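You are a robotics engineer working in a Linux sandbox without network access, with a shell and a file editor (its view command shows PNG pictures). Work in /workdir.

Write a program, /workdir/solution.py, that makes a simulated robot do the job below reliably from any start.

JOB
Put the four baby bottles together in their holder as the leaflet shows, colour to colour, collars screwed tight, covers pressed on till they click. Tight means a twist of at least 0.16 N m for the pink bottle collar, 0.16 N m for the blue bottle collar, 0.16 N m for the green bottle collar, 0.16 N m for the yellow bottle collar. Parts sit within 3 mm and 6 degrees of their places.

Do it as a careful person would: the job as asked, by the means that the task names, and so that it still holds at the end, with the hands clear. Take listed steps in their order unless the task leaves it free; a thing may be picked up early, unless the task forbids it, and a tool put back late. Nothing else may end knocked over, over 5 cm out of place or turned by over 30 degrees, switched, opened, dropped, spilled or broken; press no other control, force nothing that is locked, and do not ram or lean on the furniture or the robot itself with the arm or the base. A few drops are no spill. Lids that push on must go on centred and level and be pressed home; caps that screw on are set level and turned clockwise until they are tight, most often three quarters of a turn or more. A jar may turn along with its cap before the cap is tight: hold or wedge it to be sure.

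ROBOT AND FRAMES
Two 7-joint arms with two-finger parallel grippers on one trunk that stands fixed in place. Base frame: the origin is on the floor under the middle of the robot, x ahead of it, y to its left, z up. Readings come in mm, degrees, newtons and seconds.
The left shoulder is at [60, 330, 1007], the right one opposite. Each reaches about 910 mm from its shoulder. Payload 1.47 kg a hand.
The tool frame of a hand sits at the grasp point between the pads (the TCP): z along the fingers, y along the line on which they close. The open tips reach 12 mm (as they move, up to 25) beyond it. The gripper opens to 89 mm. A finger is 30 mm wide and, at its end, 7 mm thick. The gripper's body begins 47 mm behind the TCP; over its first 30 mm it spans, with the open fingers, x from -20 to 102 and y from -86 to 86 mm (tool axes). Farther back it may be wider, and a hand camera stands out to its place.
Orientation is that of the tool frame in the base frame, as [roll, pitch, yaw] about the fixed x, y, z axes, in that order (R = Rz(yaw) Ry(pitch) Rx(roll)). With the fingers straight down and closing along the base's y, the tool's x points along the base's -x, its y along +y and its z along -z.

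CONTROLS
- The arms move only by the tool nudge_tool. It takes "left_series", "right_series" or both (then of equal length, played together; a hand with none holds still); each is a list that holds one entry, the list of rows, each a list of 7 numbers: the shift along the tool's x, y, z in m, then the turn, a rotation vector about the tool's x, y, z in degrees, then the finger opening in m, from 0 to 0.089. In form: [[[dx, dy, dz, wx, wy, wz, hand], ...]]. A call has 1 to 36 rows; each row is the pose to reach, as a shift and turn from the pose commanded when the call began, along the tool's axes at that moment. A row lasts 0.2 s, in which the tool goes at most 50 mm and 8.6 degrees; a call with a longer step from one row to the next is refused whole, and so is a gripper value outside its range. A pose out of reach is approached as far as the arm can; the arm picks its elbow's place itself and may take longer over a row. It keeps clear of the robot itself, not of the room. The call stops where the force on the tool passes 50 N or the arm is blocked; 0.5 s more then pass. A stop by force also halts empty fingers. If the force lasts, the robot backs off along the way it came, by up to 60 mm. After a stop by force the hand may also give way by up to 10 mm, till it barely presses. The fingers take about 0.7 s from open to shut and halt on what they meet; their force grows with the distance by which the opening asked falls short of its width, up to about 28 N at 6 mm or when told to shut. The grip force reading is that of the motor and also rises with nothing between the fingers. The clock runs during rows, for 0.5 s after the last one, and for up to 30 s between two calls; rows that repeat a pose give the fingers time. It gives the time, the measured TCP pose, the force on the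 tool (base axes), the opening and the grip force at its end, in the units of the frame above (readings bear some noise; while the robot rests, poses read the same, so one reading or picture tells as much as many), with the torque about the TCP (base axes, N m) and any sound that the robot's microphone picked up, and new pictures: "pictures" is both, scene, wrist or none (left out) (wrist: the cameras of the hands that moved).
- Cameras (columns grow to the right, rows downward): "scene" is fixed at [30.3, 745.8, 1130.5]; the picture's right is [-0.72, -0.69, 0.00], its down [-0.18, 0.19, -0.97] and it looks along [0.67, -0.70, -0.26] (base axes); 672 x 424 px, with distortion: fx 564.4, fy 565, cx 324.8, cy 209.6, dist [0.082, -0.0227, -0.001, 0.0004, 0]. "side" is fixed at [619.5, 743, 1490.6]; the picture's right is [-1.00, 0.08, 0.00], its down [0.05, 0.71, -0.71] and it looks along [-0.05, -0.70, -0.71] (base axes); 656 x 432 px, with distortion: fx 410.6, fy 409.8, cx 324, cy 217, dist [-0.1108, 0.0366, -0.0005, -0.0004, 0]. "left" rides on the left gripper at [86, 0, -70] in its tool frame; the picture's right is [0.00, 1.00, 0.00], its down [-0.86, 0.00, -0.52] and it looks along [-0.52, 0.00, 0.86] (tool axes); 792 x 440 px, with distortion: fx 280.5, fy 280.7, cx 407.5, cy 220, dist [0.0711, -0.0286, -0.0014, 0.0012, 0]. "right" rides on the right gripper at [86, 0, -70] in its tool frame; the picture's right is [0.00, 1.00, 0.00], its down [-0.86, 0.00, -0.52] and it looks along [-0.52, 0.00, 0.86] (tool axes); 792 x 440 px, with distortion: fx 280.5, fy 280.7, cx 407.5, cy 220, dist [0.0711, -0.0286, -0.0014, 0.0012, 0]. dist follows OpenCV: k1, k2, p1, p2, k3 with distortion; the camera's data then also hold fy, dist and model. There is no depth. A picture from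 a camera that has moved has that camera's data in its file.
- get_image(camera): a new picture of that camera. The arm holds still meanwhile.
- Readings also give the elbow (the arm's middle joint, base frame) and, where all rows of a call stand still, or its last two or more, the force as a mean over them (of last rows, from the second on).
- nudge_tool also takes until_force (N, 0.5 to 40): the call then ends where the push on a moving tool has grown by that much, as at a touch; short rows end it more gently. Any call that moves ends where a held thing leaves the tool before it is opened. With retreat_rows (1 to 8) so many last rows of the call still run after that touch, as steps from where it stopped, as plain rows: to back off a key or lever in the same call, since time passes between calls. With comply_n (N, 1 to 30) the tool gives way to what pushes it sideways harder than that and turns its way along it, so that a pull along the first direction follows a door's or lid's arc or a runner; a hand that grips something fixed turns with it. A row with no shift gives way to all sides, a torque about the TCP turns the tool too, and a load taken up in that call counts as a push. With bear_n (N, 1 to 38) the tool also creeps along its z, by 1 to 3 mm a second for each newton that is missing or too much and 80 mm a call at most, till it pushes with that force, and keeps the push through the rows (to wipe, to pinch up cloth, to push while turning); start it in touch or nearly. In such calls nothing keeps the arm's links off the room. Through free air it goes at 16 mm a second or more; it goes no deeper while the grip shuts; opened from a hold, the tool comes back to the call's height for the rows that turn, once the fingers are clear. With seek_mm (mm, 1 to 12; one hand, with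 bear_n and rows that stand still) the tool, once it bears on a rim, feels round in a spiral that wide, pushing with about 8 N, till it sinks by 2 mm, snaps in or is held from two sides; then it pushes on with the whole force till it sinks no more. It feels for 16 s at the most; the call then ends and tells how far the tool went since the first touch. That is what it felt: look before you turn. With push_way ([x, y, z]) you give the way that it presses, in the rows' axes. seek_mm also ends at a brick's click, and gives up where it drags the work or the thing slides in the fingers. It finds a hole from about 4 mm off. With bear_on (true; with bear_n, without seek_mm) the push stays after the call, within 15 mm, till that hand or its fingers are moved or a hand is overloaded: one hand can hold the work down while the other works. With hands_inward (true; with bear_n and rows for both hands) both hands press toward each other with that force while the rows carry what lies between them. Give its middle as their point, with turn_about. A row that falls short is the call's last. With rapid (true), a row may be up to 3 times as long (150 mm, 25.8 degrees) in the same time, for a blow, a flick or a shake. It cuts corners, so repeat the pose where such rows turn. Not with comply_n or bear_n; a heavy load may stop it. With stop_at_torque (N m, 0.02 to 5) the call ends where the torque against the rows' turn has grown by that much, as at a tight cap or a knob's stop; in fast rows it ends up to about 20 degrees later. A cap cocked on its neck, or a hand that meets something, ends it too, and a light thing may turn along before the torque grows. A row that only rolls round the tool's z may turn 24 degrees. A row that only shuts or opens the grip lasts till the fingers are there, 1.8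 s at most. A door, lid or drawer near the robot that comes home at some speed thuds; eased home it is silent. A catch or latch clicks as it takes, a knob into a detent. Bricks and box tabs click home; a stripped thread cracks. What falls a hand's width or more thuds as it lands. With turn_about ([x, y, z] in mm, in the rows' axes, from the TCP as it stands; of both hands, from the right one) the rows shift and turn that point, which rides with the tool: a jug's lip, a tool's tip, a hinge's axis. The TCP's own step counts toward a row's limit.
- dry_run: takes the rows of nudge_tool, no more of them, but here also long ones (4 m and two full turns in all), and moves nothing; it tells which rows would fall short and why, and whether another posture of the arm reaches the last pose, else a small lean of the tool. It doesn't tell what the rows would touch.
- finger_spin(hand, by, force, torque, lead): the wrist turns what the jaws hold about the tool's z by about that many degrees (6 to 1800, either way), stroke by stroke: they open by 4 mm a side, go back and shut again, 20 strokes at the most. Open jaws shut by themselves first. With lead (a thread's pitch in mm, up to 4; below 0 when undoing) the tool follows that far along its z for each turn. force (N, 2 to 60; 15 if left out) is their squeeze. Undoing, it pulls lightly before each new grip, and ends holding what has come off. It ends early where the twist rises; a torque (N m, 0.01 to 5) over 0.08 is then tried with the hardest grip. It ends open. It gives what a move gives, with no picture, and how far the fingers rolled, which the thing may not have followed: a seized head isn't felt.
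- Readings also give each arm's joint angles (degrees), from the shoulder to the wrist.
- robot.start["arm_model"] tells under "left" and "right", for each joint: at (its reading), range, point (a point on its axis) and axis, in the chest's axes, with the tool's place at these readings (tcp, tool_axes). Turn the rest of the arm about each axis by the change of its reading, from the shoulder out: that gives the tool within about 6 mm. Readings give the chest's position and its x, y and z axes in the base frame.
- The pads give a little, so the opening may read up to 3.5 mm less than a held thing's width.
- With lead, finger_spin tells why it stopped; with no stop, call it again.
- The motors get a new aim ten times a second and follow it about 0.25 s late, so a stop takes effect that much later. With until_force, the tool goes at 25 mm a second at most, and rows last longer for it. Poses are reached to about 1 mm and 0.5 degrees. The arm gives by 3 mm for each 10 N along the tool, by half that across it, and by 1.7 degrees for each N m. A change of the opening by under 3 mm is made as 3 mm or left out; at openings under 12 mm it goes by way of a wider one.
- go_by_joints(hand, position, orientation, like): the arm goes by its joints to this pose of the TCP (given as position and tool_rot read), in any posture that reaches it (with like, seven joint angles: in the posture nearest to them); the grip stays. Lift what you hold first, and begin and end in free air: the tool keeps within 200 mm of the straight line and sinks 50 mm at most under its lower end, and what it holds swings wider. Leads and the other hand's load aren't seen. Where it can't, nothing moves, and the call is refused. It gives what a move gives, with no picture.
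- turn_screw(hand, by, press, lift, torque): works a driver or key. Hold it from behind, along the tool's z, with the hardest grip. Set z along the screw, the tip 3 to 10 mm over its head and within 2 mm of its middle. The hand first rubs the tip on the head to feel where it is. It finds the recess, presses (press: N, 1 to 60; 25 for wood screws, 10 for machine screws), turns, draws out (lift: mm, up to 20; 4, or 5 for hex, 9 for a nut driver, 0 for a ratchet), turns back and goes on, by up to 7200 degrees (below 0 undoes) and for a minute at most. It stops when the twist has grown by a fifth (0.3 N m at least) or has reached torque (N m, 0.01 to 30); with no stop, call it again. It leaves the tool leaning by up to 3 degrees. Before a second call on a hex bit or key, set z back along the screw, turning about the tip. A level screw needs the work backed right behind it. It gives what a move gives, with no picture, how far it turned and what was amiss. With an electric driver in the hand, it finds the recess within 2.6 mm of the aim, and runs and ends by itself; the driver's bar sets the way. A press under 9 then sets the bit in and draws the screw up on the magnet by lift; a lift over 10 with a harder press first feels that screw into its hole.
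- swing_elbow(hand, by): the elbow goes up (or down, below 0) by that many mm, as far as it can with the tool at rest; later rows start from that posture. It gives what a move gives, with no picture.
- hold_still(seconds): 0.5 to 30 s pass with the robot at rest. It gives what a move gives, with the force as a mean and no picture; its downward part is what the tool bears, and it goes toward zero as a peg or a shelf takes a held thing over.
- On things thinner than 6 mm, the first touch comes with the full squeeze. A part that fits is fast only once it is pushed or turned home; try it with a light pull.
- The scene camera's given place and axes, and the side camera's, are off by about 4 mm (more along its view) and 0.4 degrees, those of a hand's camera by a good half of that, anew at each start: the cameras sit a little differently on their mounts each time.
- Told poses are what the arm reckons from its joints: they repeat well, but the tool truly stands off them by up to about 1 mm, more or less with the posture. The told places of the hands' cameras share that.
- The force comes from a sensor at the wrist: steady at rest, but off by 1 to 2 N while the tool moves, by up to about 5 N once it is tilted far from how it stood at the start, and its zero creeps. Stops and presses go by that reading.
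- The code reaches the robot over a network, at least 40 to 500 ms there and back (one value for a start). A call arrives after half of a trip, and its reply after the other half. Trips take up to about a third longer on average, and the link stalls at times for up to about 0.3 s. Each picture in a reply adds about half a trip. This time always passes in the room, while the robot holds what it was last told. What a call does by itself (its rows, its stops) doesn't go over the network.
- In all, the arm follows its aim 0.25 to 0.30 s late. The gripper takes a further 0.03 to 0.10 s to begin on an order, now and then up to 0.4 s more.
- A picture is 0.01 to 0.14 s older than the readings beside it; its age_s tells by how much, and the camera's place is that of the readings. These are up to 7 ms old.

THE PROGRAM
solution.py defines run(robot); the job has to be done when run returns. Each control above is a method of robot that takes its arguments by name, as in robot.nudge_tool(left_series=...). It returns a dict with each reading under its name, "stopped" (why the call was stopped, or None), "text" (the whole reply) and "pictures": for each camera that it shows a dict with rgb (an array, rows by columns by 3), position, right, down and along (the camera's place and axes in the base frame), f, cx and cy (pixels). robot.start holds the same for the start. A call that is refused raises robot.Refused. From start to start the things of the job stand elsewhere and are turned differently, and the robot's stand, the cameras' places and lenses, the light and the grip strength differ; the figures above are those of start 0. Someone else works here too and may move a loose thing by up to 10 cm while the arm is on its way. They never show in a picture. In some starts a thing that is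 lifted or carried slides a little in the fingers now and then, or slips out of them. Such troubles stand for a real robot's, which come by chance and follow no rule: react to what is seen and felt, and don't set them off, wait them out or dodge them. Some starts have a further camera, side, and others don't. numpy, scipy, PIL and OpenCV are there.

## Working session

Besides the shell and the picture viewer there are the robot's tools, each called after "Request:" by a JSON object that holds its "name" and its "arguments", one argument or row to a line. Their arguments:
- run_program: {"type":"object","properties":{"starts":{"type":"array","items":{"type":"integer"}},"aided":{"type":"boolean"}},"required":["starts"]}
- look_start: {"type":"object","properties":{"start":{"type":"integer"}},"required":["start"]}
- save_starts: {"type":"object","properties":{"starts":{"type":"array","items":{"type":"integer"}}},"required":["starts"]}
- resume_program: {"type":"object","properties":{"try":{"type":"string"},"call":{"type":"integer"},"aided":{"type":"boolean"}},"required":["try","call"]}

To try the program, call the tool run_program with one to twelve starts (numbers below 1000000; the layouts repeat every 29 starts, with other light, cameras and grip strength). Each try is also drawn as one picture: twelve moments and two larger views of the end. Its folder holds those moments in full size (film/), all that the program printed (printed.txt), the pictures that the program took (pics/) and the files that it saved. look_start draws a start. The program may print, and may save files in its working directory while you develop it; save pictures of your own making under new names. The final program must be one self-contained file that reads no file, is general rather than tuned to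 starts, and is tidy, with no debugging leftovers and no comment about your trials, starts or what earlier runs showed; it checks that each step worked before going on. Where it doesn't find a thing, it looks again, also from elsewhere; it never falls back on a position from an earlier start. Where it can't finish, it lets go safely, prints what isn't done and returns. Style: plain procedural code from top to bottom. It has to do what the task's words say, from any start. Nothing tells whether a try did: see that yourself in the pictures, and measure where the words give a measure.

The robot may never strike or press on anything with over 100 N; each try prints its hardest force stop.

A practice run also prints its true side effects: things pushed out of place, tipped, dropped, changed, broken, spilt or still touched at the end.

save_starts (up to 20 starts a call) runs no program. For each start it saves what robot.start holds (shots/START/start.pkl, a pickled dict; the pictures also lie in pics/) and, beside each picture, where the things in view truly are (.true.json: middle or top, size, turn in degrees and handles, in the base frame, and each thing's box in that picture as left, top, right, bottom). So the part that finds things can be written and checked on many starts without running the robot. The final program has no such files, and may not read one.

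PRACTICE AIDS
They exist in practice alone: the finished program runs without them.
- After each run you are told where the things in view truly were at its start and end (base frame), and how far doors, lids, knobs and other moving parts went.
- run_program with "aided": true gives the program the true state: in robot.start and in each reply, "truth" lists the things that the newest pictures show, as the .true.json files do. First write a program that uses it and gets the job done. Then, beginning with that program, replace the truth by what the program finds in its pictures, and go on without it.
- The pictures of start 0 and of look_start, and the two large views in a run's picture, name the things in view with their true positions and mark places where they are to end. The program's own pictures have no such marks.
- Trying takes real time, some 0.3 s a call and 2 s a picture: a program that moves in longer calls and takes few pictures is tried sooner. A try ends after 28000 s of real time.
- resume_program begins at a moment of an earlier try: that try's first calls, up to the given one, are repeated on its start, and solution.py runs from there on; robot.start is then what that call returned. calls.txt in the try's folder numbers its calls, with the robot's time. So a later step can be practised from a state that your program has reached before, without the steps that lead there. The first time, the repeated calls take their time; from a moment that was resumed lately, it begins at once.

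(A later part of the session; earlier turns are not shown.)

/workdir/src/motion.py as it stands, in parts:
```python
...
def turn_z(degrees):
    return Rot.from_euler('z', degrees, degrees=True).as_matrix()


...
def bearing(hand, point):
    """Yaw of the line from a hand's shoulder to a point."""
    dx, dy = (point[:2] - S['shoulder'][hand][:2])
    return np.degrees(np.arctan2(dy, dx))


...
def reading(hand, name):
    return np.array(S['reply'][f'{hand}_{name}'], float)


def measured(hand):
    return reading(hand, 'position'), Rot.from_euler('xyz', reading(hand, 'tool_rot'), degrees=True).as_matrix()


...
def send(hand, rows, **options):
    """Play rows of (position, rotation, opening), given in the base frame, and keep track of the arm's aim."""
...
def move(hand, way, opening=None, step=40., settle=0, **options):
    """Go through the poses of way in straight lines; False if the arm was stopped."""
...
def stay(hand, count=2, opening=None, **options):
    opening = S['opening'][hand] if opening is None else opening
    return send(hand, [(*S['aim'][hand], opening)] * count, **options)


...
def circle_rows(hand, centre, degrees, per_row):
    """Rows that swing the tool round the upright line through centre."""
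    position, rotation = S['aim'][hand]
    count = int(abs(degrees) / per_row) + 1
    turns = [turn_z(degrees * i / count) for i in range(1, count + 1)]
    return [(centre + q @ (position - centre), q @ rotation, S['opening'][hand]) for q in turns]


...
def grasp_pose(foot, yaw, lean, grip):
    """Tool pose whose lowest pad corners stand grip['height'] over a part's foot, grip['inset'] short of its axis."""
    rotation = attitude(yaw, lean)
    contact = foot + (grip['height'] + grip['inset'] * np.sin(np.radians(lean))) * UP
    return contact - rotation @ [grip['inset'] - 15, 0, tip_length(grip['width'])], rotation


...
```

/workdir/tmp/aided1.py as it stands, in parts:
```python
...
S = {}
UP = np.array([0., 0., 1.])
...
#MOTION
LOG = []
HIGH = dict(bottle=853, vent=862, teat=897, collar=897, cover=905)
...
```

```bash
cd /workdir; for r in runs/01[7-9]* runs/020*; do echo "#### $r"; grep -v "^down\|^shut\|^lift\|^across\|eased\|^touch -\?[01]\.\|placed (array" $r/printed.txt | cut -c1-210 | sed 's/stopped in row/stop row/; s/(left hand)://' | grep -v "^==" ; done
```

```text
#### runs/017_start11
MOVED at near {'kind': 'bottle', 'foot': array([782., 348., 740.]), 'tilt': 0, 'yaw': -79.0, 'name': 'pink baby bottle'}
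   SLID lift teat [-0.  -0.9  0.2] tilt 2 [618. -14. 897.] gap 7.9
   SLID across teat [ 0.2 -0.1  0.5] tilt 2 [751. 222. 897.] gap 7.9
   SLID over teat [ 0.2 -0.2  0.7] tilt 2 [751. 222. 858.] gap 7.9
screw lean 12
  stroke 0 push 20 err [-0.4 -0.3  0. ] gap 42.0 twist 0.073 [(-89.0, 0, 745.0), (-144.0, 1, 837.0)] 416.1 [755.2, 218.4, 881.4] F [-7.2, 1.7, 20.1] gap 42.0  
  stroke 1 push 20 err [-0.6 -0.2  0. ] gap 42.0 twist 0.081 [(-88.0, 1, 745.0), (126.0, 1, 836.0)] 431.4 [755.6, 217.4, 881.3] F [-6.2, 1.3, 19.5] gap 42.0  
  stroke 2 push 20 err [-0.8 -0.6 -0.6] gap 42.0 twist 0.076 [(-91.0, 0, 745.0), (37.0, 0, 835.0)] 446.8 [755.5, 216.8, 880.5] F [-6.7, 1.6, 20.4] gap 42.0  
  stroke 3 push 20 err [ 0.6 -0.2  0.7] gap 42.0 twist 0.040 [(-93.0, 0, 745.0), (-53.0, 0, 834.0)] 462.3 [756.1, 216.3, 881.6] F [-4.2, -0.4, 19.3] gap 42.0  
  stroke 4 push 20 err [-0.4 -0.1 -1. ] gap 17.3 twist 0.125 [(-103.0, 1, 745.0), (-126.0, 1, 834.0)] 479.2 [757.5, 218.6, 887.3] F [-4.5, 2.4, 20.8] gap 17.3  
  stroke 5 push 34 err [-0.   0.6 -0.2] gap 17.3 twist 0.140 [(-106.0, 2, 745.0), (153.0, 2, 833.0)] 497.3 [758.0, 217.7, 886.5] F [-7.0, 1.5, 33.3] gap 17.3  
  stroke 6 push 34 err [0.2 0.5 0.6] gap 17.5 twist 0.064 [(-106.0, 2, 745.0), (109.0, 2, 833.0)] 513.3 [760.0, 218.0, 885.6] F [-3.3, 0.7, 4.3] gap 24.0 stop row 17  the torque grew by the am
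  stroke 7 push 34 err [ 0.5 -0.6  0.4] gap 17.3 twist -0.009 [(-107.0, 2, 745.0), (104.0, 2, 832.0)] 524.2 [760.8, 223.2, 886.2] F [-3.3, -0.3, 5.6] gap 18.0 stop row 9  the torque grew by th
touch 4.3 551.2 [750.4, 143.9, 870.0] F [-0.6, 0.0, 0.9] gap 46.3 stop row 7  the force on the tool changed  
seek -0.8 568.7 [749.8, 146.0, 864.9] F [-2.2, -1.1, 7.6] gap 46.3  
screw lean 12
  stroke 0 push 20 err [-0.3  0.5 -3.3] gap 42.0 twist 0.050 [(-77.0, 1, 745.0), (179.0, 1, 836.0)] 581.9 [755.4, 140.6, 880.9] F [-5.1, 0.7, 19.9] gap 42.0  
  stroke 1 push 20 err [-0.4  0.8 -0.5] gap 42.0 twist 0.031 [(-79.0, 0, 745.0), (88.0, 0, 835.0)] 597.0 [755.5, 139.4, 880.2] F [-3.6, 0.6, 19.4] gap 42.0  
  stroke 2 push 20 err [-0.2 -0.1  0. ] gap 40.8 twist 0.021 [(-81.0, 1, 745.0), (-3.0, 1, 835.0)] 612.3 [755.8, 138.4, 882.8] F [-3.8, 0.0, 19.2] gap 40.8  
  stroke 3 push 20 err [-0.5 -0.4  0. ] gap 17.3 twist 0.042 [(-91.0, 0, 745.0), (-82.0, 0, 834.0)] 629.5 [757.1, 139.1, 887.4] F [-0.5, 0.5, 19.7] gap 16.8  
  stroke 4 push 20 err [-0.  -0.1  0.4] gap 16.8 twist 0.065 [(-104.0, 1, 745.0), (-157.0, 1, 833.0)] 646.5 [755.8, 138.5, 886.7] F [-3.9, 0.4, 19.9] gap 17.3  
  stroke 5 push 20 err [ 0.2  0.3 -0.1] gap 17.3 twist 0.075 [(-110.0, 1, 744.0), (126.0, 1, 833.0)] 664.5 [756.0, 139.6, 887.5] F [-3.1, 1.6, 20.0] gap 16.8  
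  stroke 6 push 20 err [-0.1 -0.1 -0.2] gap 16.8 twist 0.077 [(-121.0, 1, 745.0), (61.0, 1, 832.0)] 682.5 [755.8, 139.1, 886.3] F [-4.9, 1.5, 19.9] gap 16.8  
  stroke 7 push 20 err [0.4 0.3 0.5] gap 16.8 twist 0.064 [(168.0, 1, 744.0), (-19.0, 1, 832.0)] 700.1 [755.9, 138.7, 886.3] F [-3.8, 1.7, 19.5] gap 16.8  
  stroke 8 push 20 err [-0.4 -0.   0.4] gap 16.8 twist 0.069 [(85.0, 1, 744.0), (-107.0, 1, 832.0)] 717.3 [755.2, 138.7, 884.9] F [-5.5, 1.1, 20.6] gap 24.5  
  stroke 9 push 20 err [ 0.3 -0.3  0.5] gap 17.3 twist 0.023 [(36.0, 2, 745.0), (-159.0, 2, 832.0)] 732.0 [758.2, 139.3, 886.9] F [-2.1, 0.1, 2.1] gap 24.7 stop row 17  the torque grew by the 
  stroke 10 push 34 err [ 0.3 -0.1  0.3] gap 24.7 twist -0.007 [(35.0, 2, 745.0), (-168.0, 2, 832.0)] 743.9 [759.7, 145.2, 885.6] F [-3.4, 0.2, 3.5] gap 24.5 stop row 9  the torque grew by the
  stroke 11 push 34 err [ 0.9 -0.5  0.9] gap 24.7 twist 0.027 [(27.0, 3, 744.0), (178.0, 3, 832.0)] 754.4 [763.3, 145.0, 885.4] F [-2.6, 0.5, 3.2] gap 24.7 stop row 10  the torque grew by the 
press 20 786.9 [753.8, 220.7, 883.3] F [-5.1, 0.5, 20.0] gap 47.3  ['heard: snap']
touch -2.0 815.9 [749.0, 144.3, 881.4] F [-0.5, 0.4, 1.9] gap 43.2 stop row 5  the force on the tool changed  
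press 20 818.6 [752.9, 147.4, 875.0] F [-3.3, 5.8, 19.5] gap 43.2  
press 28 821.3 [755.4, 147.3, 874.8] F [-4.2, 7.1, 27.6] gap 43.2  
press 36 824.0 [757.9, 147.4, 874.6] F [-5.1, 7.7, 36.2] gap 43.7  
#### runs/017_start21
   SLID lift teat [-0.3  0.4 -0.3] tilt 2 [636. 209. 897.] gap 8.1
   SLID across teat [0.3 0.2 0.5] tilt 2 [752. 223. 898.] gap 8.1
   SLID over teat [-0.1  0.1  0.5] tilt 2 [751. 223. 857.] gap 8.1
screw lean 12
  stroke 0 push 20 err [ 0.2 -0.5  0.4] gap 41.2 twist 0.016 [(-80.0, 0, 745.0), (-161.0, 0, 836.0)] 442.1 [756.1, 215.7, 880.8] F [-4.3, -1.0, 20.9] gap 40.9  
  stroke 1 push 20 err [-0.1  0.2 -0.1] gap 40.9 twist 0.038 [(-79.0, 1, 744.0), (110.0, 1, 835.0)] 457.6 [755.9, 216.9, 880.4] F [-5.6, 1.3, 21.1] gap 40.9  
  stroke 2 push 20 err [0.7 0.1 0.1] gap 40.9 twist 0.016 [(-78.0, 1, 744.0), (21.0, 1, 835.0)] 472.7 [756.5, 216.5, 879.6] F [-4.9, 1.1, 20.0] gap 40.3  
  stroke 3 push 20 err [0.5 0.5 0.2] gap 40.3 twist -0.008 [(-78.0, 1, 745.0), (-69.0, 1, 834.0)] 488.3 [756.1, 217.2, 878.7] F [-4.2, 0.7, 19.5] gap 40.3  
  stroke 4 push 20 err [ 0.2  0.3 -0.6] gap 40.3 twist 0.009 [(-78.0, 1, 745.0), (-159.0, 1, 833.0)] 503.7 [755.7, 217.4, 877.9] F [-4.9, 0.4, 19.8] gap 40.3  
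  stroke 5 push 20 err [-0.2 -0.6  0.3] gap 40.3 twist 0.026 [(-78.0, 1, 745.0), (111.0, 1, 833.0)] 519.4 [756.2, 217.5, 877.5] F [-5.9, 1.1, 19.8] gap 40.3  
  stroke 6 push 20 err [-0.4  0.2 -0.7] gap 40.3 twist 0.001 [(-83.0, 1, 745.0), (39.0, 1, 832.0)] 534.3 [757.5, 218.5, 877.2] F [-1.7, -0.2, 2.5] gap 40.3 stop row 20  the torque grew by the 
  stroke 7 push 34 err [-0.  -0.4  0.7] gap 40.9 twist -0.015 [(-82.0, 5, 744.0), (38.0, 5, 831.0)] 545.6 [761.2, 223.2, 880.4] F [-0.3, -0.9, 3.2] gap 40.3 stop row 9  the torque grew by the 
  stroke 8 push 34 err [-0.2 -0.4 -0.3] gap 41.9 twist -0.033 [(-83.0, 1, 745.0), (36.0, 1, 832.0)] 555.6 [758.4, 224.0, 877.4] F [-2.7, -0.5, 3.9] gap 41.9 stop row 9  the torque grew by the 
screw lean 12
  stroke 0 push 20 err [ 0.4 -0.2  0.2] gap 41.5 twist -0.007 [(-124.0, 0, 745.0), (158.0, 0, 836.0)] 596.7 [755.2, 137.6, 880.9] F [-4.5, 0.7, 19.9] gap 41.5  
  stroke 1 push 20 err [-0.   0.2 -0.4] gap 41.5 twist 0.015 [(-124.0, 1, 745.0), (69.0, 1, 835.0)] 611.9 [755.0, 137.9, 880.1] F [-4.9, 1.2, 19.8] gap 41.2  
  stroke 2 push 20 err [ 0.8  0.7 -0.1] gap 41.2 twist -0.002 [(-125.0, 0, 745.0), (-19.0, 0, 835.0)] 627.6 [755.1, 138.1, 879.3] F [-3.9, 0.6, 20.7] gap 41.2  
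  stroke 3 push 20 err [ 0.3 -0.4  0.4] gap 41.2 twist 0.028 [(-126.0, 1, 745.0), (-108.0, 1, 834.0)] 643.2 [755.1, 139.2, 878.9] F [-5.7, 1.8, 20.0] gap 40.9  
  stroke 4 push 20 err [0.2 0.4 0.1] gap 40.9 twist -0.015 [(-127.0, 0, 745.0), (164.0, 0, 833.0)] 658.7 [755.3, 138.8, 877.9] F [-4.9, 0.9, 19.5] gap 40.9  
  stroke 5 push 20 err [-0.3  0.9 -0.2] gap 40.9 twist 0.008 [(-128.0, 1, 745.0), (74.0, 1, 833.0)] 674.1 [755.3, 139.1, 877.2] F [-5.8, 1.7, 20.4] gap 40.9  
  stroke 6 push 20 err [ 0.1 -0.  -0.3] gap 40.9 twist 0.031 [(-139.0, 1, 745.0), (-15.0, 1, 832.0)] 690.4 [755.5, 138.8, 877.1] F [-5.1, 2.0, 20.1] gap 40.3  
  stroke 7 push 20 err [0.9 0.6 0.6] gap 40.3 twist 0.011 [(157.0, 1, 745.0), (-80.0, 1, 832.0)] 706.5 [757.8, 140.0, 877.5] F [-1.6, 0.4, 2.8] gap 40.3 stop row 19  the torque grew by the amo
  stroke 8 push 34 err [-0.2  0.8 -0.7] gap 41.2 twist -0.025 [(156.0, 1, 745.0), (-82.0, 1, 832.0)] 718.3 [758.2, 145.5, 877.1] F [-2.6, -0.5, 2.8] gap 40.9 stop row 9  the torque grew by the
  stroke 9 push 34 err [1.  0.8 0.5] gap 40.3 twist -0.034 [(154.0, 4, 744.0), (-83.0, 4, 832.0)] 728.5 [762.5, 145.7, 880.4] F [-0.9, 0.1, 2.5] gap 40.9 stop row 9  the torque grew by the amo
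press 20 759.9 [748.7, 221.4, 883.0] F [-6.1, 1.8, 21.3] gap 46.8  ['heard: snap']
press 20 794.8 [752.9, 142.4, 883.3] F [-4.4, 1.4, 20.0] gap 47.7  ['heard: snap']
#### runs/017_start5
   SLID across vent [ 1.4  1.6 -1.4] tilt 3 [752.  223.  860.5] gap 33.3
   SLID over vent [-0.4  0.  -0.1] tilt 3 [750.  222.  796.5] gap 33.3
   SLID lift vent [-1.7  0.4  0.2] tilt 2 [ 796.  -143.   862.5] gap 33.5
   SLID across vent [-1.3 -0.9  0.8] tilt 2 [750.  143.  861.5] gap 33.5
   SLID over vent [-1.4 -0.6  0.6] tilt 2 [750.  143.  796.5] gap 33.5
   SLID lift teat [ 0.4  0.4 -0.1] tilt 2 [680. 122. 898.] gap 8.1
   SLID across teat [-0.1  0.7 -0.2] tilt 2 [751. 145. 897.] gap 8.1
   SLID over teat [ 0.8  0.6 -0.5] tilt 2 [752. 145. 857.] gap 8.1
   SLID lift collar [ -92.9  -12.9 -884.1] tilt 96 [476.  64.  13.] gap 0.0
DROPPED collar pink
[('pink bottle collar', [565.0, 380.0, 12.0], 90)]
   SLID across collar [-1.8 -0.3  6.7] tilt 0 [749. 144. 903.] gap 46.3
touch 4.1 402.6 [752.0, 143.4, 863.4] F [0.2, 0.2, -0.7] gap 46.3 stop row 8  the force on the tool changed  
seek -0.1 420.3 [750.0, 144.1, 859.2] F [0.2, 0.9, 6.7] gap 46.3  
screw lean 12
  stroke 0 push 20 err [ 0.4  0.5 -0.3] gap 42.1 twist 0.032 [(-83.0, 1, 745.0), (-179.0, 1, 836.0)] 433.0 [755.5, 138.4, 880.2] F [-5.6, 1.5, 20.4] gap 42.1  
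  stroke 1 push 20 err [-0.5 -0.3  0.7] gap 42.1 twist 0.036 [(-82.0, 1, 744.0), (91.0, 1, 835.0)] 448.1 [755.1, 138.6, 880.2] F [-4.9, 1.6, 20.1] gap 42.1  
  stroke 2 push 20 err [ 0.3 -0.5  0. ] gap 42.1 twist 0.000 [(-83.0, 0, 745.0), (2.0, 0, 835.0)] 462.6 [755.7, 137.2, 879.6] F [-4.4, 0.4, 19.7] gap 42.1  
  stroke 3 push 20 err [ 0.5 -0.1  0.5] gap 42.1 twist 0.007 [(-82.0, 0, 745.0), (-88.0, 0, 834.0)] 477.7 [755.7, 137.7, 879.6] F [-4.9, 0.4, 20.9] gap 42.1  
  stroke 4 push 20 err [-0.2 -0.3 -0.9] gap 17.7 twist 0.064 [(-106.0, 1, 745.0), (-152.0, 1, 834.0)] 495.5 [757.7, 141.7, 885.9] F [-1.5, 2.7, 19.8] gap 17.2  
  stroke 5 push 20 err [-0.3 -0.4 -0.1] gap 17.2 twist 0.013 [(-113.0, 1, 745.0), (142.0, 1, 833.0)] 512.9 [757.4, 139.2, 885.2] F [-0.5, 1.6, 20.0] gap 16.9  
  stroke 6 push 20 err [0.4 0.8 0.3] gap 16.9 twist 0.011 [(-125.0, 1, 745.0), (83.0, 1, 833.0)] 530.3 [757.3, 140.1, 885.5] F [-1.9, 1.8, 20.1] gap 16.9  
  stroke 7 push 20 err [-0.3  1.1 -0.2] gap 16.9 twist -0.032 [(-174.0, 1, 745.0), (6.0, 1, 832.0)] 547.1 [755.4, 138.9, 885.1] F [-3.6, 1.0, 20.1] gap 24.4  
  stroke 8 push 20 err [0.4 0.5 0.3] gap 16.9 twist 0.028 [(107.0, 2, 744.0), (-80.0, 2, 832.0)] 565.2 [756.7, 138.8, 884.8] F [-3.2, 1.8, 20.3] gap 24.7  
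  stroke 9 push 20 err [ 0.1 -0.4  0.7] gap 16.9 twist 0.025 [(101.0, 3, 744.0), (-91.0, 3, 832.0)] 577.0 [758.5, 142.4, 885.8] F [-1.4, 1.5, 3.0] gap 18.5 stop row 9  the torque grew by the a
  stroke 10 push 34 err [ 0.7 -0.2  0.3] gap 17.9 twist 0.024 [(101.0, 2, 745.0), (-97.0, 2, 832.0)] 586.7 [759.9, 144.8, 884.3] F [-2.6, 0.7, 3.5] gap 23.9 stop row 9  the torque grew by the 
  stroke 11 push 34 err [ 1.2 -0.1  1.3] gap 24.7 twist 0.016 [(98.0, 3, 745.0), (-104.0, 3, 832.0)] 596.9 [761.6, 144.8, 885.2] F [-1.9, 0.8, 2.0] gap 24.7 stop row 9  the torque grew by the 
press 20 628.9 [753.5, 142.5, 883.6] F [-3.3, 0.9, 19.4] gap 48.1  
press 28 631.5 [754.6, 142.0, 881.8] F [-6.4, 1.3, 27.7] gap 48.4  ['heard: snap']
#### runs/017_start8
   SLID lift bottle [ 0.3  0.1 -2.2] tilt 0 [581. 424. 851.] gap 50.0
   SLID across bottle [ 0.7  0.4 -2.4] tilt 0 [751. 144. 850.] gap 50.0
   SLID lift teat [-0.   0.1 -0.6] tilt 3 [645.  -9. 897.] gap 7.6
   SLID across teat [-0.1  0.2 -0.7] tilt 3 [752. -12. 896.] gap 7.6
   SLID over teat [-0.4  0.3 -0.6] tilt 3 [751. -12. 856.] gap 7.6
   SLID lift teat [-0.1 -0.2  0.5] tilt 3 [636.  58. 898.] gap 7.6
   SLID across teat [-0.5  0.5  0.5] tilt 3 [751.  67. 898.] gap 7.6
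   SLID over teat [-0.4  0.5  0.9] tilt 3 [751.  67. 858.] gap 7.6
   SLID lift teat [-0.7  0.6  5.1] tilt 1 [663. 199. 902.] gap 7.6
   SLID across teat [-0.6 -0.   5.1] tilt 1 [751. 222. 902.] gap 7.6
touch 14.0 407.0 [751.0, 220.9, 880.1] F [-0.7, 0.2, -0.5] gap 46.8 stop row 5  the force on the tool changed  
seek -0.3 425.3 [749.7, 222.1, 865.8] F [-0.5, 0.0, 6.9] gap 46.4  
screw lean 12
  stroke 0 push 20 err [ 0.6 -0.4  0.1] gap 42.0 twist 0.006 [(-84.0, 0, 745.0), (-173.0, 1, 836.0)] 438.6 [755.6, 216.8, 881.1] F [-5.6, 0.6, 20.0] gap 42.0  
  stroke 1 push 20 err [ 0.1 -0.4  0.3] gap 42.0 twist 0.025 [(-83.0, 0, 745.0), (97.0, 0, 836.0)] 454.0 [755.1, 216.6, 880.2] F [-6.5, -0.1, 20.2] gap 42.0  
  stroke 2 push 20 err [-1.1 -0.5 -0.7] gap 41.2 twist 0.008 [(-86.0, 2, 745.0), (9.0, 2, 835.0)] 469.4 [754.7, 216.8, 881.7] F [-4.4, -0.3, 19.8] gap 40.8  
  stroke 3 push 20 err [-0.   0.2  0.1] gap 17.2 twist 0.031 [(-93.0, 0, 745.0), (-53.0, 0, 835.0)] 487.6 [757.2, 218.9, 886.0] F [-2.2, 1.6, 19.5] gap 17.2  
  stroke 4 push 20 err [0.2 0.2 0.4] gap 16.8 twist 0.014 [(-102.0, 0, 745.0), (-120.0, 0, 834.0)] 504.7 [757.3, 219.2, 886.2] F [-2.5, 2.0, 19.6] gap 16.8  
  stroke 5 push 20 err [-1.2 -0.3 -0.5] gap 16.4 twist 0.053 [(-108.0, 0, 745.0), (176.0, 0, 834.0)] 522.3 [756.1, 218.6, 885.7] F [-2.9, 1.9, 19.4] gap 16.8  
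  stroke 6 push 20 err [ 0.4 -0.5 -1. ] gap 16.8 twist 0.022 [(-113.0, 0, 745.0), (116.0, 0, 833.0)] 541.2 [757.0, 217.7, 885.2] F [-3.3, 1.4, 19.7] gap 16.8  
  stroke 7 push 20 err [ 0.1 -0.1  0.3] gap 16.8 twist 0.085 [(-169.0, 0, 745.0), (31.0, 0, 833.0)] 559.1 [756.5, 217.7, 884.2] F [-4.9, 1.2, 20.8] gap 24.8  
  stroke 8 push 20 err [ 0.1 -0.2 -0.5] gap 16.8 twist 0.075 [(108.0, 1, 745.0), (-56.0, 1, 833.0)] 576.3 [755.9, 216.7, 884.9] F [-5.0, 0.0, 19.5] gap 24.8  
  stroke 9 push 20 err [-0.2  0.7 -0.8] gap 17.2 twist 0.020 [(37.0, 0, 745.0), (-128.0, 0, 833.0)] 592.2 [757.3, 216.5, 884.8] F [-0.7, 0.3, 2.8] gap 23.2 stop row 20  the torque grew by the 
  stroke 10 push 34 err [ 0.2  1.3 -0.5] gap 24.8 twist 0.035 [(35.0, 2, 745.0), (-139.0, 2, 833.0)] 604.1 [761.0, 226.3, 884.4] F [-2.9, 0.1, 2.9] gap 24.0 stop row 9  the torque grew by the 
  stroke 11 push 34 err [-0.1 -0.6  0.1] gap 24.8 twist 0.009 [(30.0, 3, 745.0), (-150.0, 3, 833.0)] 614.5 [761.4, 225.0, 885.2] F [-2.7, 0.4, 2.5] gap 24.4 stop row 9  the torque grew by the 
screw lean 12
  stroke 0 push 20 err [-0.   0.1 -0.1] gap 41.6 twist 0.037 [(-120.0, 1, 745.0), (174.0, 1, 837.0)] 653.6 [755.5, 138.1, 880.9] F [-6.5, 1.1, 20.2] gap 41.6  
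  stroke 1 push 20 err [ 0.5 -0.8  0.4] gap 40.4 twist 0.005 [(-124.0, 1, 745.0), (81.0, 1, 836.0)] 669.1 [755.4, 137.0, 882.8] F [-4.6, 0.5, 19.7] gap 40.4  
  stroke 2 push 20 err [-0.3 -0.2  0.1] gap 39.6 twist 0.018 [(-125.0, 0, 745.0), (-11.0, 0, 835.0)] 684.8 [754.8, 135.5, 884.4] F [-3.5, -0.9, 20.5] gap 38.0  
  stroke 3 push 20 err [0.2 0.5 0.2] gap 16.8 twist 0.029 [(-135.0, 0, 745.0), (-44.0, 0, 835.0)] 702.0 [757.0, 139.0, 886.9] F [-0.3, 0.7, 20.4] gap 16.8  
  stroke 4 push 20 err [0.2 0.2 0.6] gap 17.2 twist 0.054 [(-144.0, 0, 745.0), (-101.0, 0, 835.0)] 720.1 [756.8, 140.4, 886.0] F [-2.4, 3.1, 20.2] gap 16.8  
  stroke 5 push 20 err [ 0.6  0.1 -0.4] gap 16.8 twist 0.055 [(-152.0, 0, 745.0), (-153.0, 0, 834.0)] 737.8 [757.0, 140.4, 886.8] F [-2.3, 1.9, 20.3] gap 16.4  
  stroke 6 push 20 err [ 0.4 -0.6 -0.4] gap 16.4 twist 0.043 [(-157.0, 0, 745.0), (139.0, 0, 834.0)] 755.2 [755.7, 139.8, 886.7] F [-3.6, 2.4, 20.3] gap 16.4  
  stroke 7 push 20 err [ 0.5  0.6 -0.7] gap 16.8 twist 0.056 [(-169.0, 0, 745.0), (89.0, 0, 833.0)] 772.6 [757.3, 140.1, 885.9] F [-1.6, 1.6, 20.0] gap 16.4  
  stroke 8 push 20 err [ 0.4  0.3 -0.4] gap 16.8 twist 0.049 [(-180.0, 1, 745.0), (29.0, 1, 833.0)] 790.1 [756.2, 139.7, 884.9] F [-4.3, 1.8, 19.8] gap 16.4  
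  stroke 9 push 20 err [-0.2  0.3  0.9] gap 16.8 twist 0.041 [(106.0, 1, 745.0), (-58.0, 1, 833.0)] 808.3 [756.2, 138.5, 885.9] F [-4.7, 1.4, 21.1] gap 24.8  
  stroke 10 push 20 err [ 0.8 -0.   0.5] gap 24.8 twist 0.025 [(50.0, 0, 745.0), (-114.0, 0, 833.0)] 824.6 [757.4, 138.7, 885.8] F [-2.0, 0.0, 2.6] gap 22.8 stop row 21  the torque grew by the
  stroke 11 push 34 err [0.6 1.  0.9] gap 24.8 twist 0.021 [(48.0, 2, 744.0), (-117.0, 2, 832.0)] 838.0 [762.5, 144.5, 887.0] F [-2.5, 1.1, 3.6] gap 17.2 stop row 13  the torque grew by the am
press 20 870.8 [753.2, 220.4, 883.8] F [-5.8, 1.3, 19.5] gap 46.4  ['heard: snap']
press 20 902.8 [752.0, 142.5, 883.8] F [-4.9, 1.8, 20.1] gap 46.8  
press 28 905.5 [753.5, 142.2, 883.3] F [-6.0, 2.1, 27.5] gap 46.8  ['heard: snap']
#### runs/020*grep: runs/020*/printed.txt: No such file or directory
```

```bash
cd /workdir
awk '$2>514 && $2<527' runs/017_start21/calls.txt | tr '\n' ';'
cat > tmp/e10.py <<'E'
def run(robot):
    S.update(robot=robot, reply=robot.start, heard=[], agreed={'left': 1, 'right': 1}, aim={}, opening={'left': 0, 'right': 89},
             shoulder={'left': np.array([60., 330, 1007]), 'right': np.array([60., -330, 1007])})
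    hand = 'left'; S['aim'][hand] = measured(hand)
    seat = np.array([751.1, 222.1, 832.5]); mid = bearing(hand, seat); inward = -turn_z(mid)[:, 0]
    stay(hand, 1, opening=58)
    def yaws():
        return [(t['yaw'], t['tilt']) for t in S['reply']['truth'] if 'pink' in t['name'] and 'cover' not in t['name']]
    for push, k, lean, inset in ((36, .37, 12, 3), (36, .37, 12, 3), (36, .2, 12, 3), (36, .55, 12, 3), (20, .37, 12, 3), (36, .37, 28, 2), (36, .2, 28, 2)):
        grip = dict(height=18.5, inset=inset, width=43, open=58)
        R = S['aim'][hand][1]; yaw = np.degrees(np.arctan2(R[1, 0], R[0, 0]))
        move(hand, [grasp_pose(seat + 4 * UP, yaw, lean, grip)])
        send(hand, circle_rows(hand, seat, mid + 40 - yaw, 8))
        for up in (.3, 1.3, 2.3):
            goal = grasp_pose(seat + up * UP, mid + 40, lean, grip)
            move(hand, [goal], opening=56); err = measured(hand)[0] - goal[0]
            stay(hand, 1, opening=0); gap = S['reply'][hand + '_finger_gap']
            if gap < 45: break
            stay(hand, 1, opening=56)
        stay(hand, 2)
        zero = reading(hand, 'ft_torque'), reading(hand, 'ft_force')
        print('push', push, 'k', k, 'lean', lean, 'up', up, 'err', err.round(1), 'gap', gap)
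        def tell():
            tw = (reading(hand, 'ft_torque') - zero[0] + np.cross(measured(hand)[0] - seat, reading(hand, 'ft_force') - zero[1]) / 1000)[2]
            print('   tw %.2f' % tw, measured(hand)[0], reading(hand, 'ft_force'), S['reply'][hand + '_finger_gap'], yaws(), S['heard'] or '')
        p, R = S['aim'][hand]; off = inward * k * push
        send(hand, [(p + off * (1 - .62 ** i), R, 0) for i in range(1, 9)], bear_n=push); tell()
        for i in range(4):
            send(hand, circle_rows(hand, seat + off, -20, 5), bear_n=push); tell()
        p, R = S['aim'][hand]
        send(hand, [(p - off * (1 - .62 ** i), R, 0) for i in range(1, 9)], bear_n=1); tell()
        p, R = S['aim'][hand]; S['aim'][hand] = p - .9 * reading(hand, 'ft_force')[2] * UP, R
        stay(hand, 1, opening=58)
E
python3 - <<'E'
s=open('tmp/aided1.py').read().split('LOG = []')[0].replace('#MOTION',open('src/motion.py').read())
open('tmp/head.py','w').write(s)
open('solution.py','w').write(s+open('tmp/e10.py').read())
E
```

```text
305 519.4 s nudge_tool;306 521.5 s nudge_tool;307 522.5 s nudge_tool;308 523.4 s nudge_tool;309 526.6 s nudge_tool;
```

Request:
{"name": "resume_program", "arguments": {
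  "try": "017_start21",
  "call": 313,
  "aided": true
}}

```text
start 21: the program ran to its end; ended at 687 s after 85 calls; force stops 0; side effects: none; picture: runs/018_start21/film.png
truly, at the start (base frame, mm): pink baby bottle middle [769.0, 317.0, 789.0], turned -73.0 degrees; vent tube middle [787.0, -150.0, 784.0], turned -118.0 degrees; bottle teat middle [636.0, 208.0, 760.0], turned -91.0 degrees; blue baby bottle middle [612.0, 422.0, 789.0], turned -99.0 degrees; vent tube middle [756.0, -209.0, 784.0], turned -118.0 degrees; bottle teat middle [648.0, 125.0, 760.0], turned -114.0 degrees; green baby bottle middle [574.0, 299.0, 789.0], turned -64.0 degrees; vent tube middle [845.0, -181.0, 784.0], turned -118.0 degrees; bottle teat middle [679.0, 59.0, 760.0], turned -82.0 degrees; yellow baby bottle middle [755.0, 411.0, 789.0], turned -110.0 degrees; vent tube middle [815.0, -240.0, 784.0], turned -118.0 degrees; bottle teat middle [654.0, -40.0, 760.0], turned -92.0 degrees; pink bottle collar middle [585.0, 73.0, 752.0], turned -90.0 degrees; pink teat cover middle [675.0, -111.0, 762.0], turned -81.0 degrees; blue bottle collar middle [681.0, 311.0, 752.0], turned -94.0 degrees; blue teat cover middle [594.0, -120.0, 762.0], turned -79.0 degrees
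truly, at the end (base frame, mm): pink baby bottle middle [751.0, 223.0, 794.0], turned 122.0 degrees; vent tube middle [751.0, 223.0, 818.0], turned 113.0 degrees; bottle teat middle [751.0, 222.0, 868.0], turned 112.0 degrees; blue baby bottle middle [752.0, 144.0, 794.0], turned -123.0 degrees; vent tube middle [752.0, 144.0, 819.0], turned -93.0 degrees; bottle teat middle [751.0, 144.0, 868.0], turned -110.0 degrees; green baby bottle middle [752.0, 67.0, 794.0], turned -80.0 degrees; vent tube middle [752.0, 66.0, 819.0], turned -106.0 degrees; bottle teat middle [752.0, 66.0, 868.0], turned -93.0 degrees; yellow baby bottle middle [751.0, -13.0, 794.0], turned -143.0 degrees; vent tube middle [751.0, -12.0, 819.0], turned -100.0 degrees; bottle teat middle [752.0, -12.0, 868.0], turned -87.0 degrees; pink bottle collar middle [751.0, 223.0, 845.0], turned -123.0 degrees; pink teat cover middle [675.0, -111.0, 762.0], turned -81.0 degrees; blue bottle collar middle [681.0, 311.0, 752.0], turned -94.0 degrees; blue teat cover middle [594.0, -120.0, 762.0], turned -79.0 degrees
4 876.6] [-2.7  1.5 34.9] 41.9 [(107.0, 0), (-135.0, 0)] 
   tw -0.00 [759.2 221.3 876.8] [-1.2  0.2  2.8] 41.9 [(87.0, 0), (-155.0, 0)] 
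   tw 0.28 [762.9 216.4 877.6] [-7.7  2.7 31. ] 41.5 [(69.0, 3), (-173.0, 3)] 
   tw 0.25 [760.5 211.8 877. ] [-7.8  2.4 35.8] 40.9 [(63.0, 1), (180.0, 1)] 
   tw -0.00 [761.4 210.9 877.5] [-0.3  0.1  1.3] 40.3 [(62.0, 2), (179.0, 2)] 
push 36 k 0.55 lean 12 up 0.3 err [-0.1  0.3  0.5] gap 41.9
   tw 0.00 [749.1 226.1 877.8] [-0.3  0.   1.9] 41.9 [(61.0, 4), (179.0, 4)] 
   tw 0.16 [754.8 222.1 876.8] [-4.6  2.7 30. ] 41.9 [(42.0, 1), (159.0, 1)] 
   tw 0.15 [755.9 219.2 876.9] [-1.9  4.8 34.6] 41.9 [(22.0, 0), (139.0, 0)] 
   tw -0.01 [754.7 217.9 877.1] [-0.7  0.7  3.3] 41.9 [(3.0, 1), (120.0, 1)] 
   tw 0.32 [757.2 212.8 877.7] [-5.5  4.3 33. ] 41.9 [(-15.0, 2), (101.0, 2)] 
   tw -0.02 [768.1 205.4 879.9] [-3.2 -0.1  1.6] 41.9 [(-15.0, 11), (100.0, 11)] 
push 20 k 0.37 lean 12 up 0.3 err [0.  0.2 0.2] gap 41.2
   tw -0.03 [755.5 226.1 877.1] [ 1.9  1.6 18.4] 41.2 [(-15.0, 0), (102.0, 0)] 
   tw 0.13 [756.8 222.1 877. ] [ 2.6 -1.6 18.7] 40.9 [(-34.0, 1), (83.0, 1)] 
   tw 0.13 [756.6 218.8 876.6] [ 3. -2. 20.] 40.9 [(-53.0, 0), (63.0, 0)] 
   tw 0.10 [755.4 216.  876.5] [ 1.8 -0.8 20. ] 40.9 [(-73.0, 0), (43.0, 0)] 
   tw 0.12 [753.8 214.6 876.5] [ 2.1 -2.5 20.6] 40.9 [(-93.0, 1), (24.0, 1)] 
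   tw 0.03 [755.4 216.5 876.9] [-0.6 -0.5  3.2] 40.9 [(-93.0, 1), (24.0, 1)] 
push 36 k 0.37 lean 28 up 0.3 err [1.2 0.1 0.9] gap 41.5
   tw -0.04 [750.2 223.6 878.7] [ 4.5  2.5 34.3] 41.5 [(-94.0, 1), (23.0, 1)] 
   tw -0.04 [750.7 222.  878.6] [-0.8  0.3  2.4] 41.2 [(-113.0, 1), (3.0, 1)] 
   tw 0.19 [754.7 221.9 878.6] [-6.6  6.3 30.2] 41.2 [(-132.0, 1), (-16.0, 1)] 
   tw 0.39 [754.3 219.7 878.6] [-7.9  8.  37.6] 41.2 [(-152.0, 2), (-36.0, 2)] 
   tw 0.32 [752.7 216.9 878.3] [-1.3  6.8 37.9] 41.2 [(-171.0, 2), (-56.0, 2)] 
   tw 0.05 [756.8 212.9 879.9] [0.6 3.3 1.5] 41.2 [(-172.0, 5), (-57.0, 5)] 
push 36 k 0.2 lean 28 up 0.3 err [ 0.5 -0.2  0.7] gap 41.9
   tw 0.06 [751.5 222.4 878.7] [-7.6  3.5 37. ] 41.9 [(-173.0, 0), (-58.0, 0)] 
   tw 0.20 [753.1 221.7 878.1] [-3.3  1.9 35.3] 41.9 [(168.0, 0), (-77.0, 0)] 
   tw 0.00 [752.8 222.6 877.9] [-2.3  0.5  3. ] 41.9 [(148.0, 0), (-97.0, 0)] 
   tw 0.32 [757.5 219.  878.9] [-9.2  2.8 32.7] 41.9 [(129.0, 4), (-116.0, 4)] 
   tw 0.32 [756.8 215.1 878.3] [-7.6  1.3 37.2] 40.3 [(123.0, 3), (-122.0, 3)] 
   tw 0.01 [757.9 215.9 878.7] [-0.9  0.3  1.2] 40.3 [(122.0, 2), (-123.0, 2)]
```

```bash
cd /workdir; sed 's/\.0,/,/g' runs/018_start21/printed.txt | tr -d '[](),' | tr -s ' ' | head -30
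```

```text
push 36 k 0.37 lean 12 up 0.3 err 0.4 0.4 0.1 gap 41.5
 tw 0.01 754.9 226.6 877.4 -0.2 -0.3 1.9 41.5 -83 1 39 1 
 tw 0.14 759.2 223.3 877. -9.2 5.2 31.5 41.5 -102 0 20 0 
 tw 0.23 758.9 220.8 877.1 -8.6 7.4 36. 41.5 -120 1 1 1 
 tw 0.28 757.7 217.2 877.2 -1.3 7.8 34. 41.5 -139 1 -19 1 
 tw -0.02 755.1 214.7 877.3 -1.4 0.8 3.4 41.2 -158 1 -38 1 
 tw -0.02 764.8 209.2 879.9 -4.3 -1.4 1.4 41.2 -157 8 -37 8 
push 36 k 0.37 lean 12 up 0.3 err 0.2 -0.7 0.2 gap 41.5
 tw -0.00 754.6 226.1 877.4 -0.7 0.1 1.6 41.5 -157 1 -37 1 
 tw 0.10 759.1 222.8 877.1 -5.6 3.7 29.4 41.2 -176 0 -57 0 
 tw 0.34 759.4 221.2 876.8 -6. 7.5 36.5 41.2 164 0 -77 0 
 tw 0.00 757.9 216.5 877.1 -1.2 0.4 3.4 41.2 145 0 -97 0 
 tw 0.32 759. 212.3 878.1 -8.7 4.1 33.4 41.2 126 4 -116 4 
 tw 0.03 766.3 207. 879.6 -2.8 -0.7 1.1 41.2 125 9 -117 9 
push 36 k 0.2 lean 12 up 0.3 err 0.1 -0.6 0.2 gap 41.9
 tw 0.03 756.7 225.6 877. -5.3 1.6 35.9 41.9 126 0 -115 0 
 tw 0.16 758.5 223.4 876.6 -2.7 1.5 34.9 41.9 107 0 -135 0 
 tw -0.00 759.2 221.3 876.8 -1.2 0.2 2.8 41.9 87 0 -155 0 
 tw 0.28 762.9 216.4 877.6 -7.7 2.7 31. 41.5 69 3 -173 3 
 tw 0.25 760.5 211.8 877. -7.8 2.4 35.8 40.9 63 1 180 1 
 tw -0.00 761.4 210.9 877.5 -0.3 0.1 1.3 40.3 62 2 179 2 
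push 36 k 0.55 lean 12 up 0.3 err -0.1 0.3 0.5 gap 41.9
 tw 0.00 749.1 226.1 877.8 -0.3 0. 1.9 41.9 61 4 179 4 
 tw 0.16 754.8 222.1 876.8 -4.6 2.7 30. 41.9 42 1 159 1 
 tw 0.15 755.9 219.2 876.9 -1.9 4.8 34.6 41.9 22 0 139 0 
 tw -0.01 754.7 217.9 877.1 -0.7 0.7 3.3 41.9 3 1 120 1 
 tw 0.32 757.2 212.8 877.7 -5.5 4.3 33. 41.9 -15 2 101 2 
 tw -0.02 768.1 205.4 879.9 -3.2 -0.1 1.6 41.9 -15 11 100 11 
push 20 k 0.37 lean 12 up 0.3 err 0. 0.2 0.2 gap 41.2
 tw -0.03 755.5 226.1 877.1 1.9 1.6 18.4 41.2 -15 0 102 0 
```

```bash
cd /workdir; python3 - <<'E'
s=open('tmp/e10.py').read()
s=s.replace("((36, .37, 12, 3), (36, .37, 12, 3), (36, .2, 12, 3), (36, .55, 12, 3), (20, .37, 12, 3), (36, .37, 28, 2), (36, .2, 28, 2))","((31, .1, 12, 3), (31, .1, 28, 2), (31, .25, 20, 2), (36, .37, 12, 3))")
s=s.replace("S['heard'] or '')","S['heard'] or '', S['reply']['stopped'] or '', [l for l in S['reply']['text'].split('\\n') if not l.startswith(('time_s', 'left_', 'right_', 'chest', 'left joints', 'stopped'))] or '')")
open('solution.py','w').write(open('tmp/head.py').read()+s)
E
```

```text
(no output)
```

Request:
{"name": "resume_program", "arguments": {
  "try": "017_start21",
  "call": 313,
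  "aided": true
}}

```text
start 21: the program ran to its end; ended at 621 s after 49 calls; force stops 0; side effects: none; picture: runs/019_start21/film.png
truly, at the start (base frame, mm): pink baby bottle middle [769.0, 317.0, 789.0], turned -73.0 degrees; vent tube middle [787.0, -150.0, 784.0], turned -118.0 degrees; bottle teat middle [636.0, 208.0, 760.0], turned -91.0 degrees; blue baby bottle middle [612.0, 422.0, 789.0], turned -99.0 degrees; vent tube middle [756.0, -209.0, 784.0], turned -118.0 degrees; bottle teat middle [648.0, 125.0, 760.0], turned -114.0 degrees; green baby bottle middle [574.0, 299.0, 789.0], turned -64.0 degrees; vent tube middle [845.0, -181.0, 784.0], turned -118.0 degrees; bottle teat middle [679.0, 59.0, 760.0], turned -82.0 degrees; yellow baby bottle middle [755.0, 411.0, 789.0], turned -110.0 degrees; vent tube middle [815.0, -240.0, 784.0], turned -118.0 degrees; bottle teat middle [654.0, -40.0, 760.0], turned -92.0 degrees; pink bottle collar middle [585.0, 73.0, 752.0], turned -90.0 degrees; pink teat cover middle [675.0, -111.0, 762.0], turned -81.0 degrees; blue bottle collar middle [681.0, 311.0, 752.0], turned -94.0 degrees; blue teat cover middle [594.0, -120.0, 762.0], turned -79.0 degrees
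truly, at the end (base frame, mm): pink baby bottle middle [750.0, 223.0, 794.0], turned -29.0 degrees; vent tube middle [750.0, 223.0, 818.0], turned -38.0 degrees; bottle teat middle [750.0, 223.0, 868.0], turned -38.0 degrees; blue baby bottle middle [752.0, 144.0, 794.0], turned -123.0 degrees; vent tube middle [752.0, 144.0, 819.0], turned -93.0 degrees; bottle teat middle [751.0, 144.0, 868.0], turned -110.0 degrees; green baby bottle middle [752.0, 67.0, 794.0], turned -80.0 degrees; vent tube middle [752.0, 66.0, 819.0], turned -106.0 degrees; bottle teat middle [752.0, 66.0, 868.0], turned -93.0 degrees; yellow baby bottle middle [751.0, -13.0, 794.0], turned -143.0 degrees; vent tube middle [751.0, -12.0, 819.0], turned -100.0 degrees; bottle teat middle [752.0, -12.0, 868.0], turned -87.0 degrees; pink bottle collar middle [750.0, 223.0, 845.0], turned 87.0 degrees; pink teat cover middle [675.0, -111.0, 762.0], turned -81.0 degrees; blue bottle collar middle [681.0, 311.0, 752.0], turned -94.0 degrees; blue teat cover middle [594.0, -120.0, 762.0], turned -79.0 degrees
push 31 k 0.1 lean 12 up 0.3 err [0.4 0.5 0.1] gap 41.5
   tw 0.03 [758.  225.6 877. ] [-5.9  1.2 30.4] 41.5 [(-83.0, 0), (40.0, 0)]   
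   tw 0.17 [759.7 223.8 876.9] [-8.2  1.6 31.3] 41.5 [(-101.0, 0), (20.0, 0)]   
   tw 0.21 [759.9 220.9 876.7] [-7.6  1.7 30.4] 41.2 [(-119.0, 1), (1.0, 1)]   
   tw 0.21 [759.6 218.  876.8] [-6.2  0.6 31.5] 40.9 [(-135.0, 0), (-16.0, 0)]   
   tw 0.21 [757.6 216.1 876.7] [-6.9  1.6 31.8] 40.9 [(-153.0, 0), (-34.0, 0)]   
   tw -0.02 [756.2 216.4 876.9] [ 0.4 -0.1  2.4] 40.9 [(-154.0, 1), (-35.0, 1)]   
push 31 k 0.1 lean 28 up 0.3 err [-0.4 -0.2 -0.5] gap 41.5
   tw 0.04 [752.6 221.4 879.4] [-7.3  1.7 30.1] 41.5 [(-154.0, 1), (-35.0, 1)]   
   tw 0.28 [752.6 222.2 878.8] [-8.5  2.2 29.9] 41.5 [(-174.0, 1), (-55.0, 1)]   
   tw 0.31 [753.8 221.9 878.7] [-7.9  1.9 30.3] 41.5 [(167.0, 2), (-75.0, 2)]   
   tw 0.27 [753.  221.  878.4] [-8.7  2.  32.6] 41.5 [(147.0, 2), (-95.0, 2)]   
   tw 0.30 [752.5 222.  878.3] [-9.6  3.2 34. ] 41.5 [(128.0, 1), (-115.0, 1)]   
   tw -0.02 [751.5 221.  878.5] [-0.4  0.1  1.2] 41.5 [(127.0, 0), (-115.0, 0)]   
push 31 k 0.25 lean 20 up 0.3 err [-0.6  0.3 -0.6] gap 41.9
   tw 0.02 [753.3 224.1 877.9] [ 0.2  0.3 30.3] 41.9 [(127.0, 0), (-115.0, 0)]   
   tw 0.13 [754.1 222.7 878. ] [-2.   0.7 29.6] 41.9 [(108.0, 0), (-135.0, 0)]   
   tw 0.22 [754.7 221.4 877.5] [-1.2  0.4 30.5] 41.5 [(89.0, 0), (-154.0, 0)]   
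   tw 0.10 [754.4 218.8 877.4] [ 1.8 -0.8 31.4] 41.5 [(69.0, 0), (-174.0, 0)]   
   tw 0.25 [753.6 217.1 877.3] [ 2.  -1.6 31.4] 41.5 [(49.0, 0), (166.0, 0)]   
   tw -0.00 [752.8 219.5 878.1] [-0.1 -0.3  1.3] 41.5 [(48.0, 1), (166.0, 1)]   
push 36 k 0.37 lean 12 up 0.3 err [-0.2 -0.5 -0.1] gap 40.3
   tw 0.01 [754.2 225.8 877.3] [-0.7  0.3  2.6] 40.3 [(48.0, 1), (166.0, 1)]  stopped in row 8 (left hand): the arm was blocked; the commanded pose is now the measured one ['stops so far: 1']
   tw 0.13 [758.7 222.4 876.8] [-8.   4.1 31.3] 40.3 [(29.0, 0), (146.0, 0)]   ['stops so far: 1']
   tw 0.36 [759.2 221.1 877.2] [-6.   8.1 34.7] 40.3 [(10.0, 0), (127.0, 0)]   ['stops so far: 1']
   tw 0.10 [757.7 216.6 876.9] [-2.   7.6 37.1] 40.3 [(-10.0, 1), (107.0, 1)]   ['stops so far: 1']
   tw -0.01 [755.  214.8 877. ] [-1.6  0.8  2.8] 40.3 [(-29.0, 1), (87.0, 1)]  stopped in row 5 (left hand): the arm was blocked; the commanded pose is now the measured one ['stops so far: 2']
   tw -0.04 [764.8 209.1 879.5] [-5.3 -1.6  1.4] 40.3 [(-29.0, 7), (87.0, 7)]   ['stops so far: 2']
```

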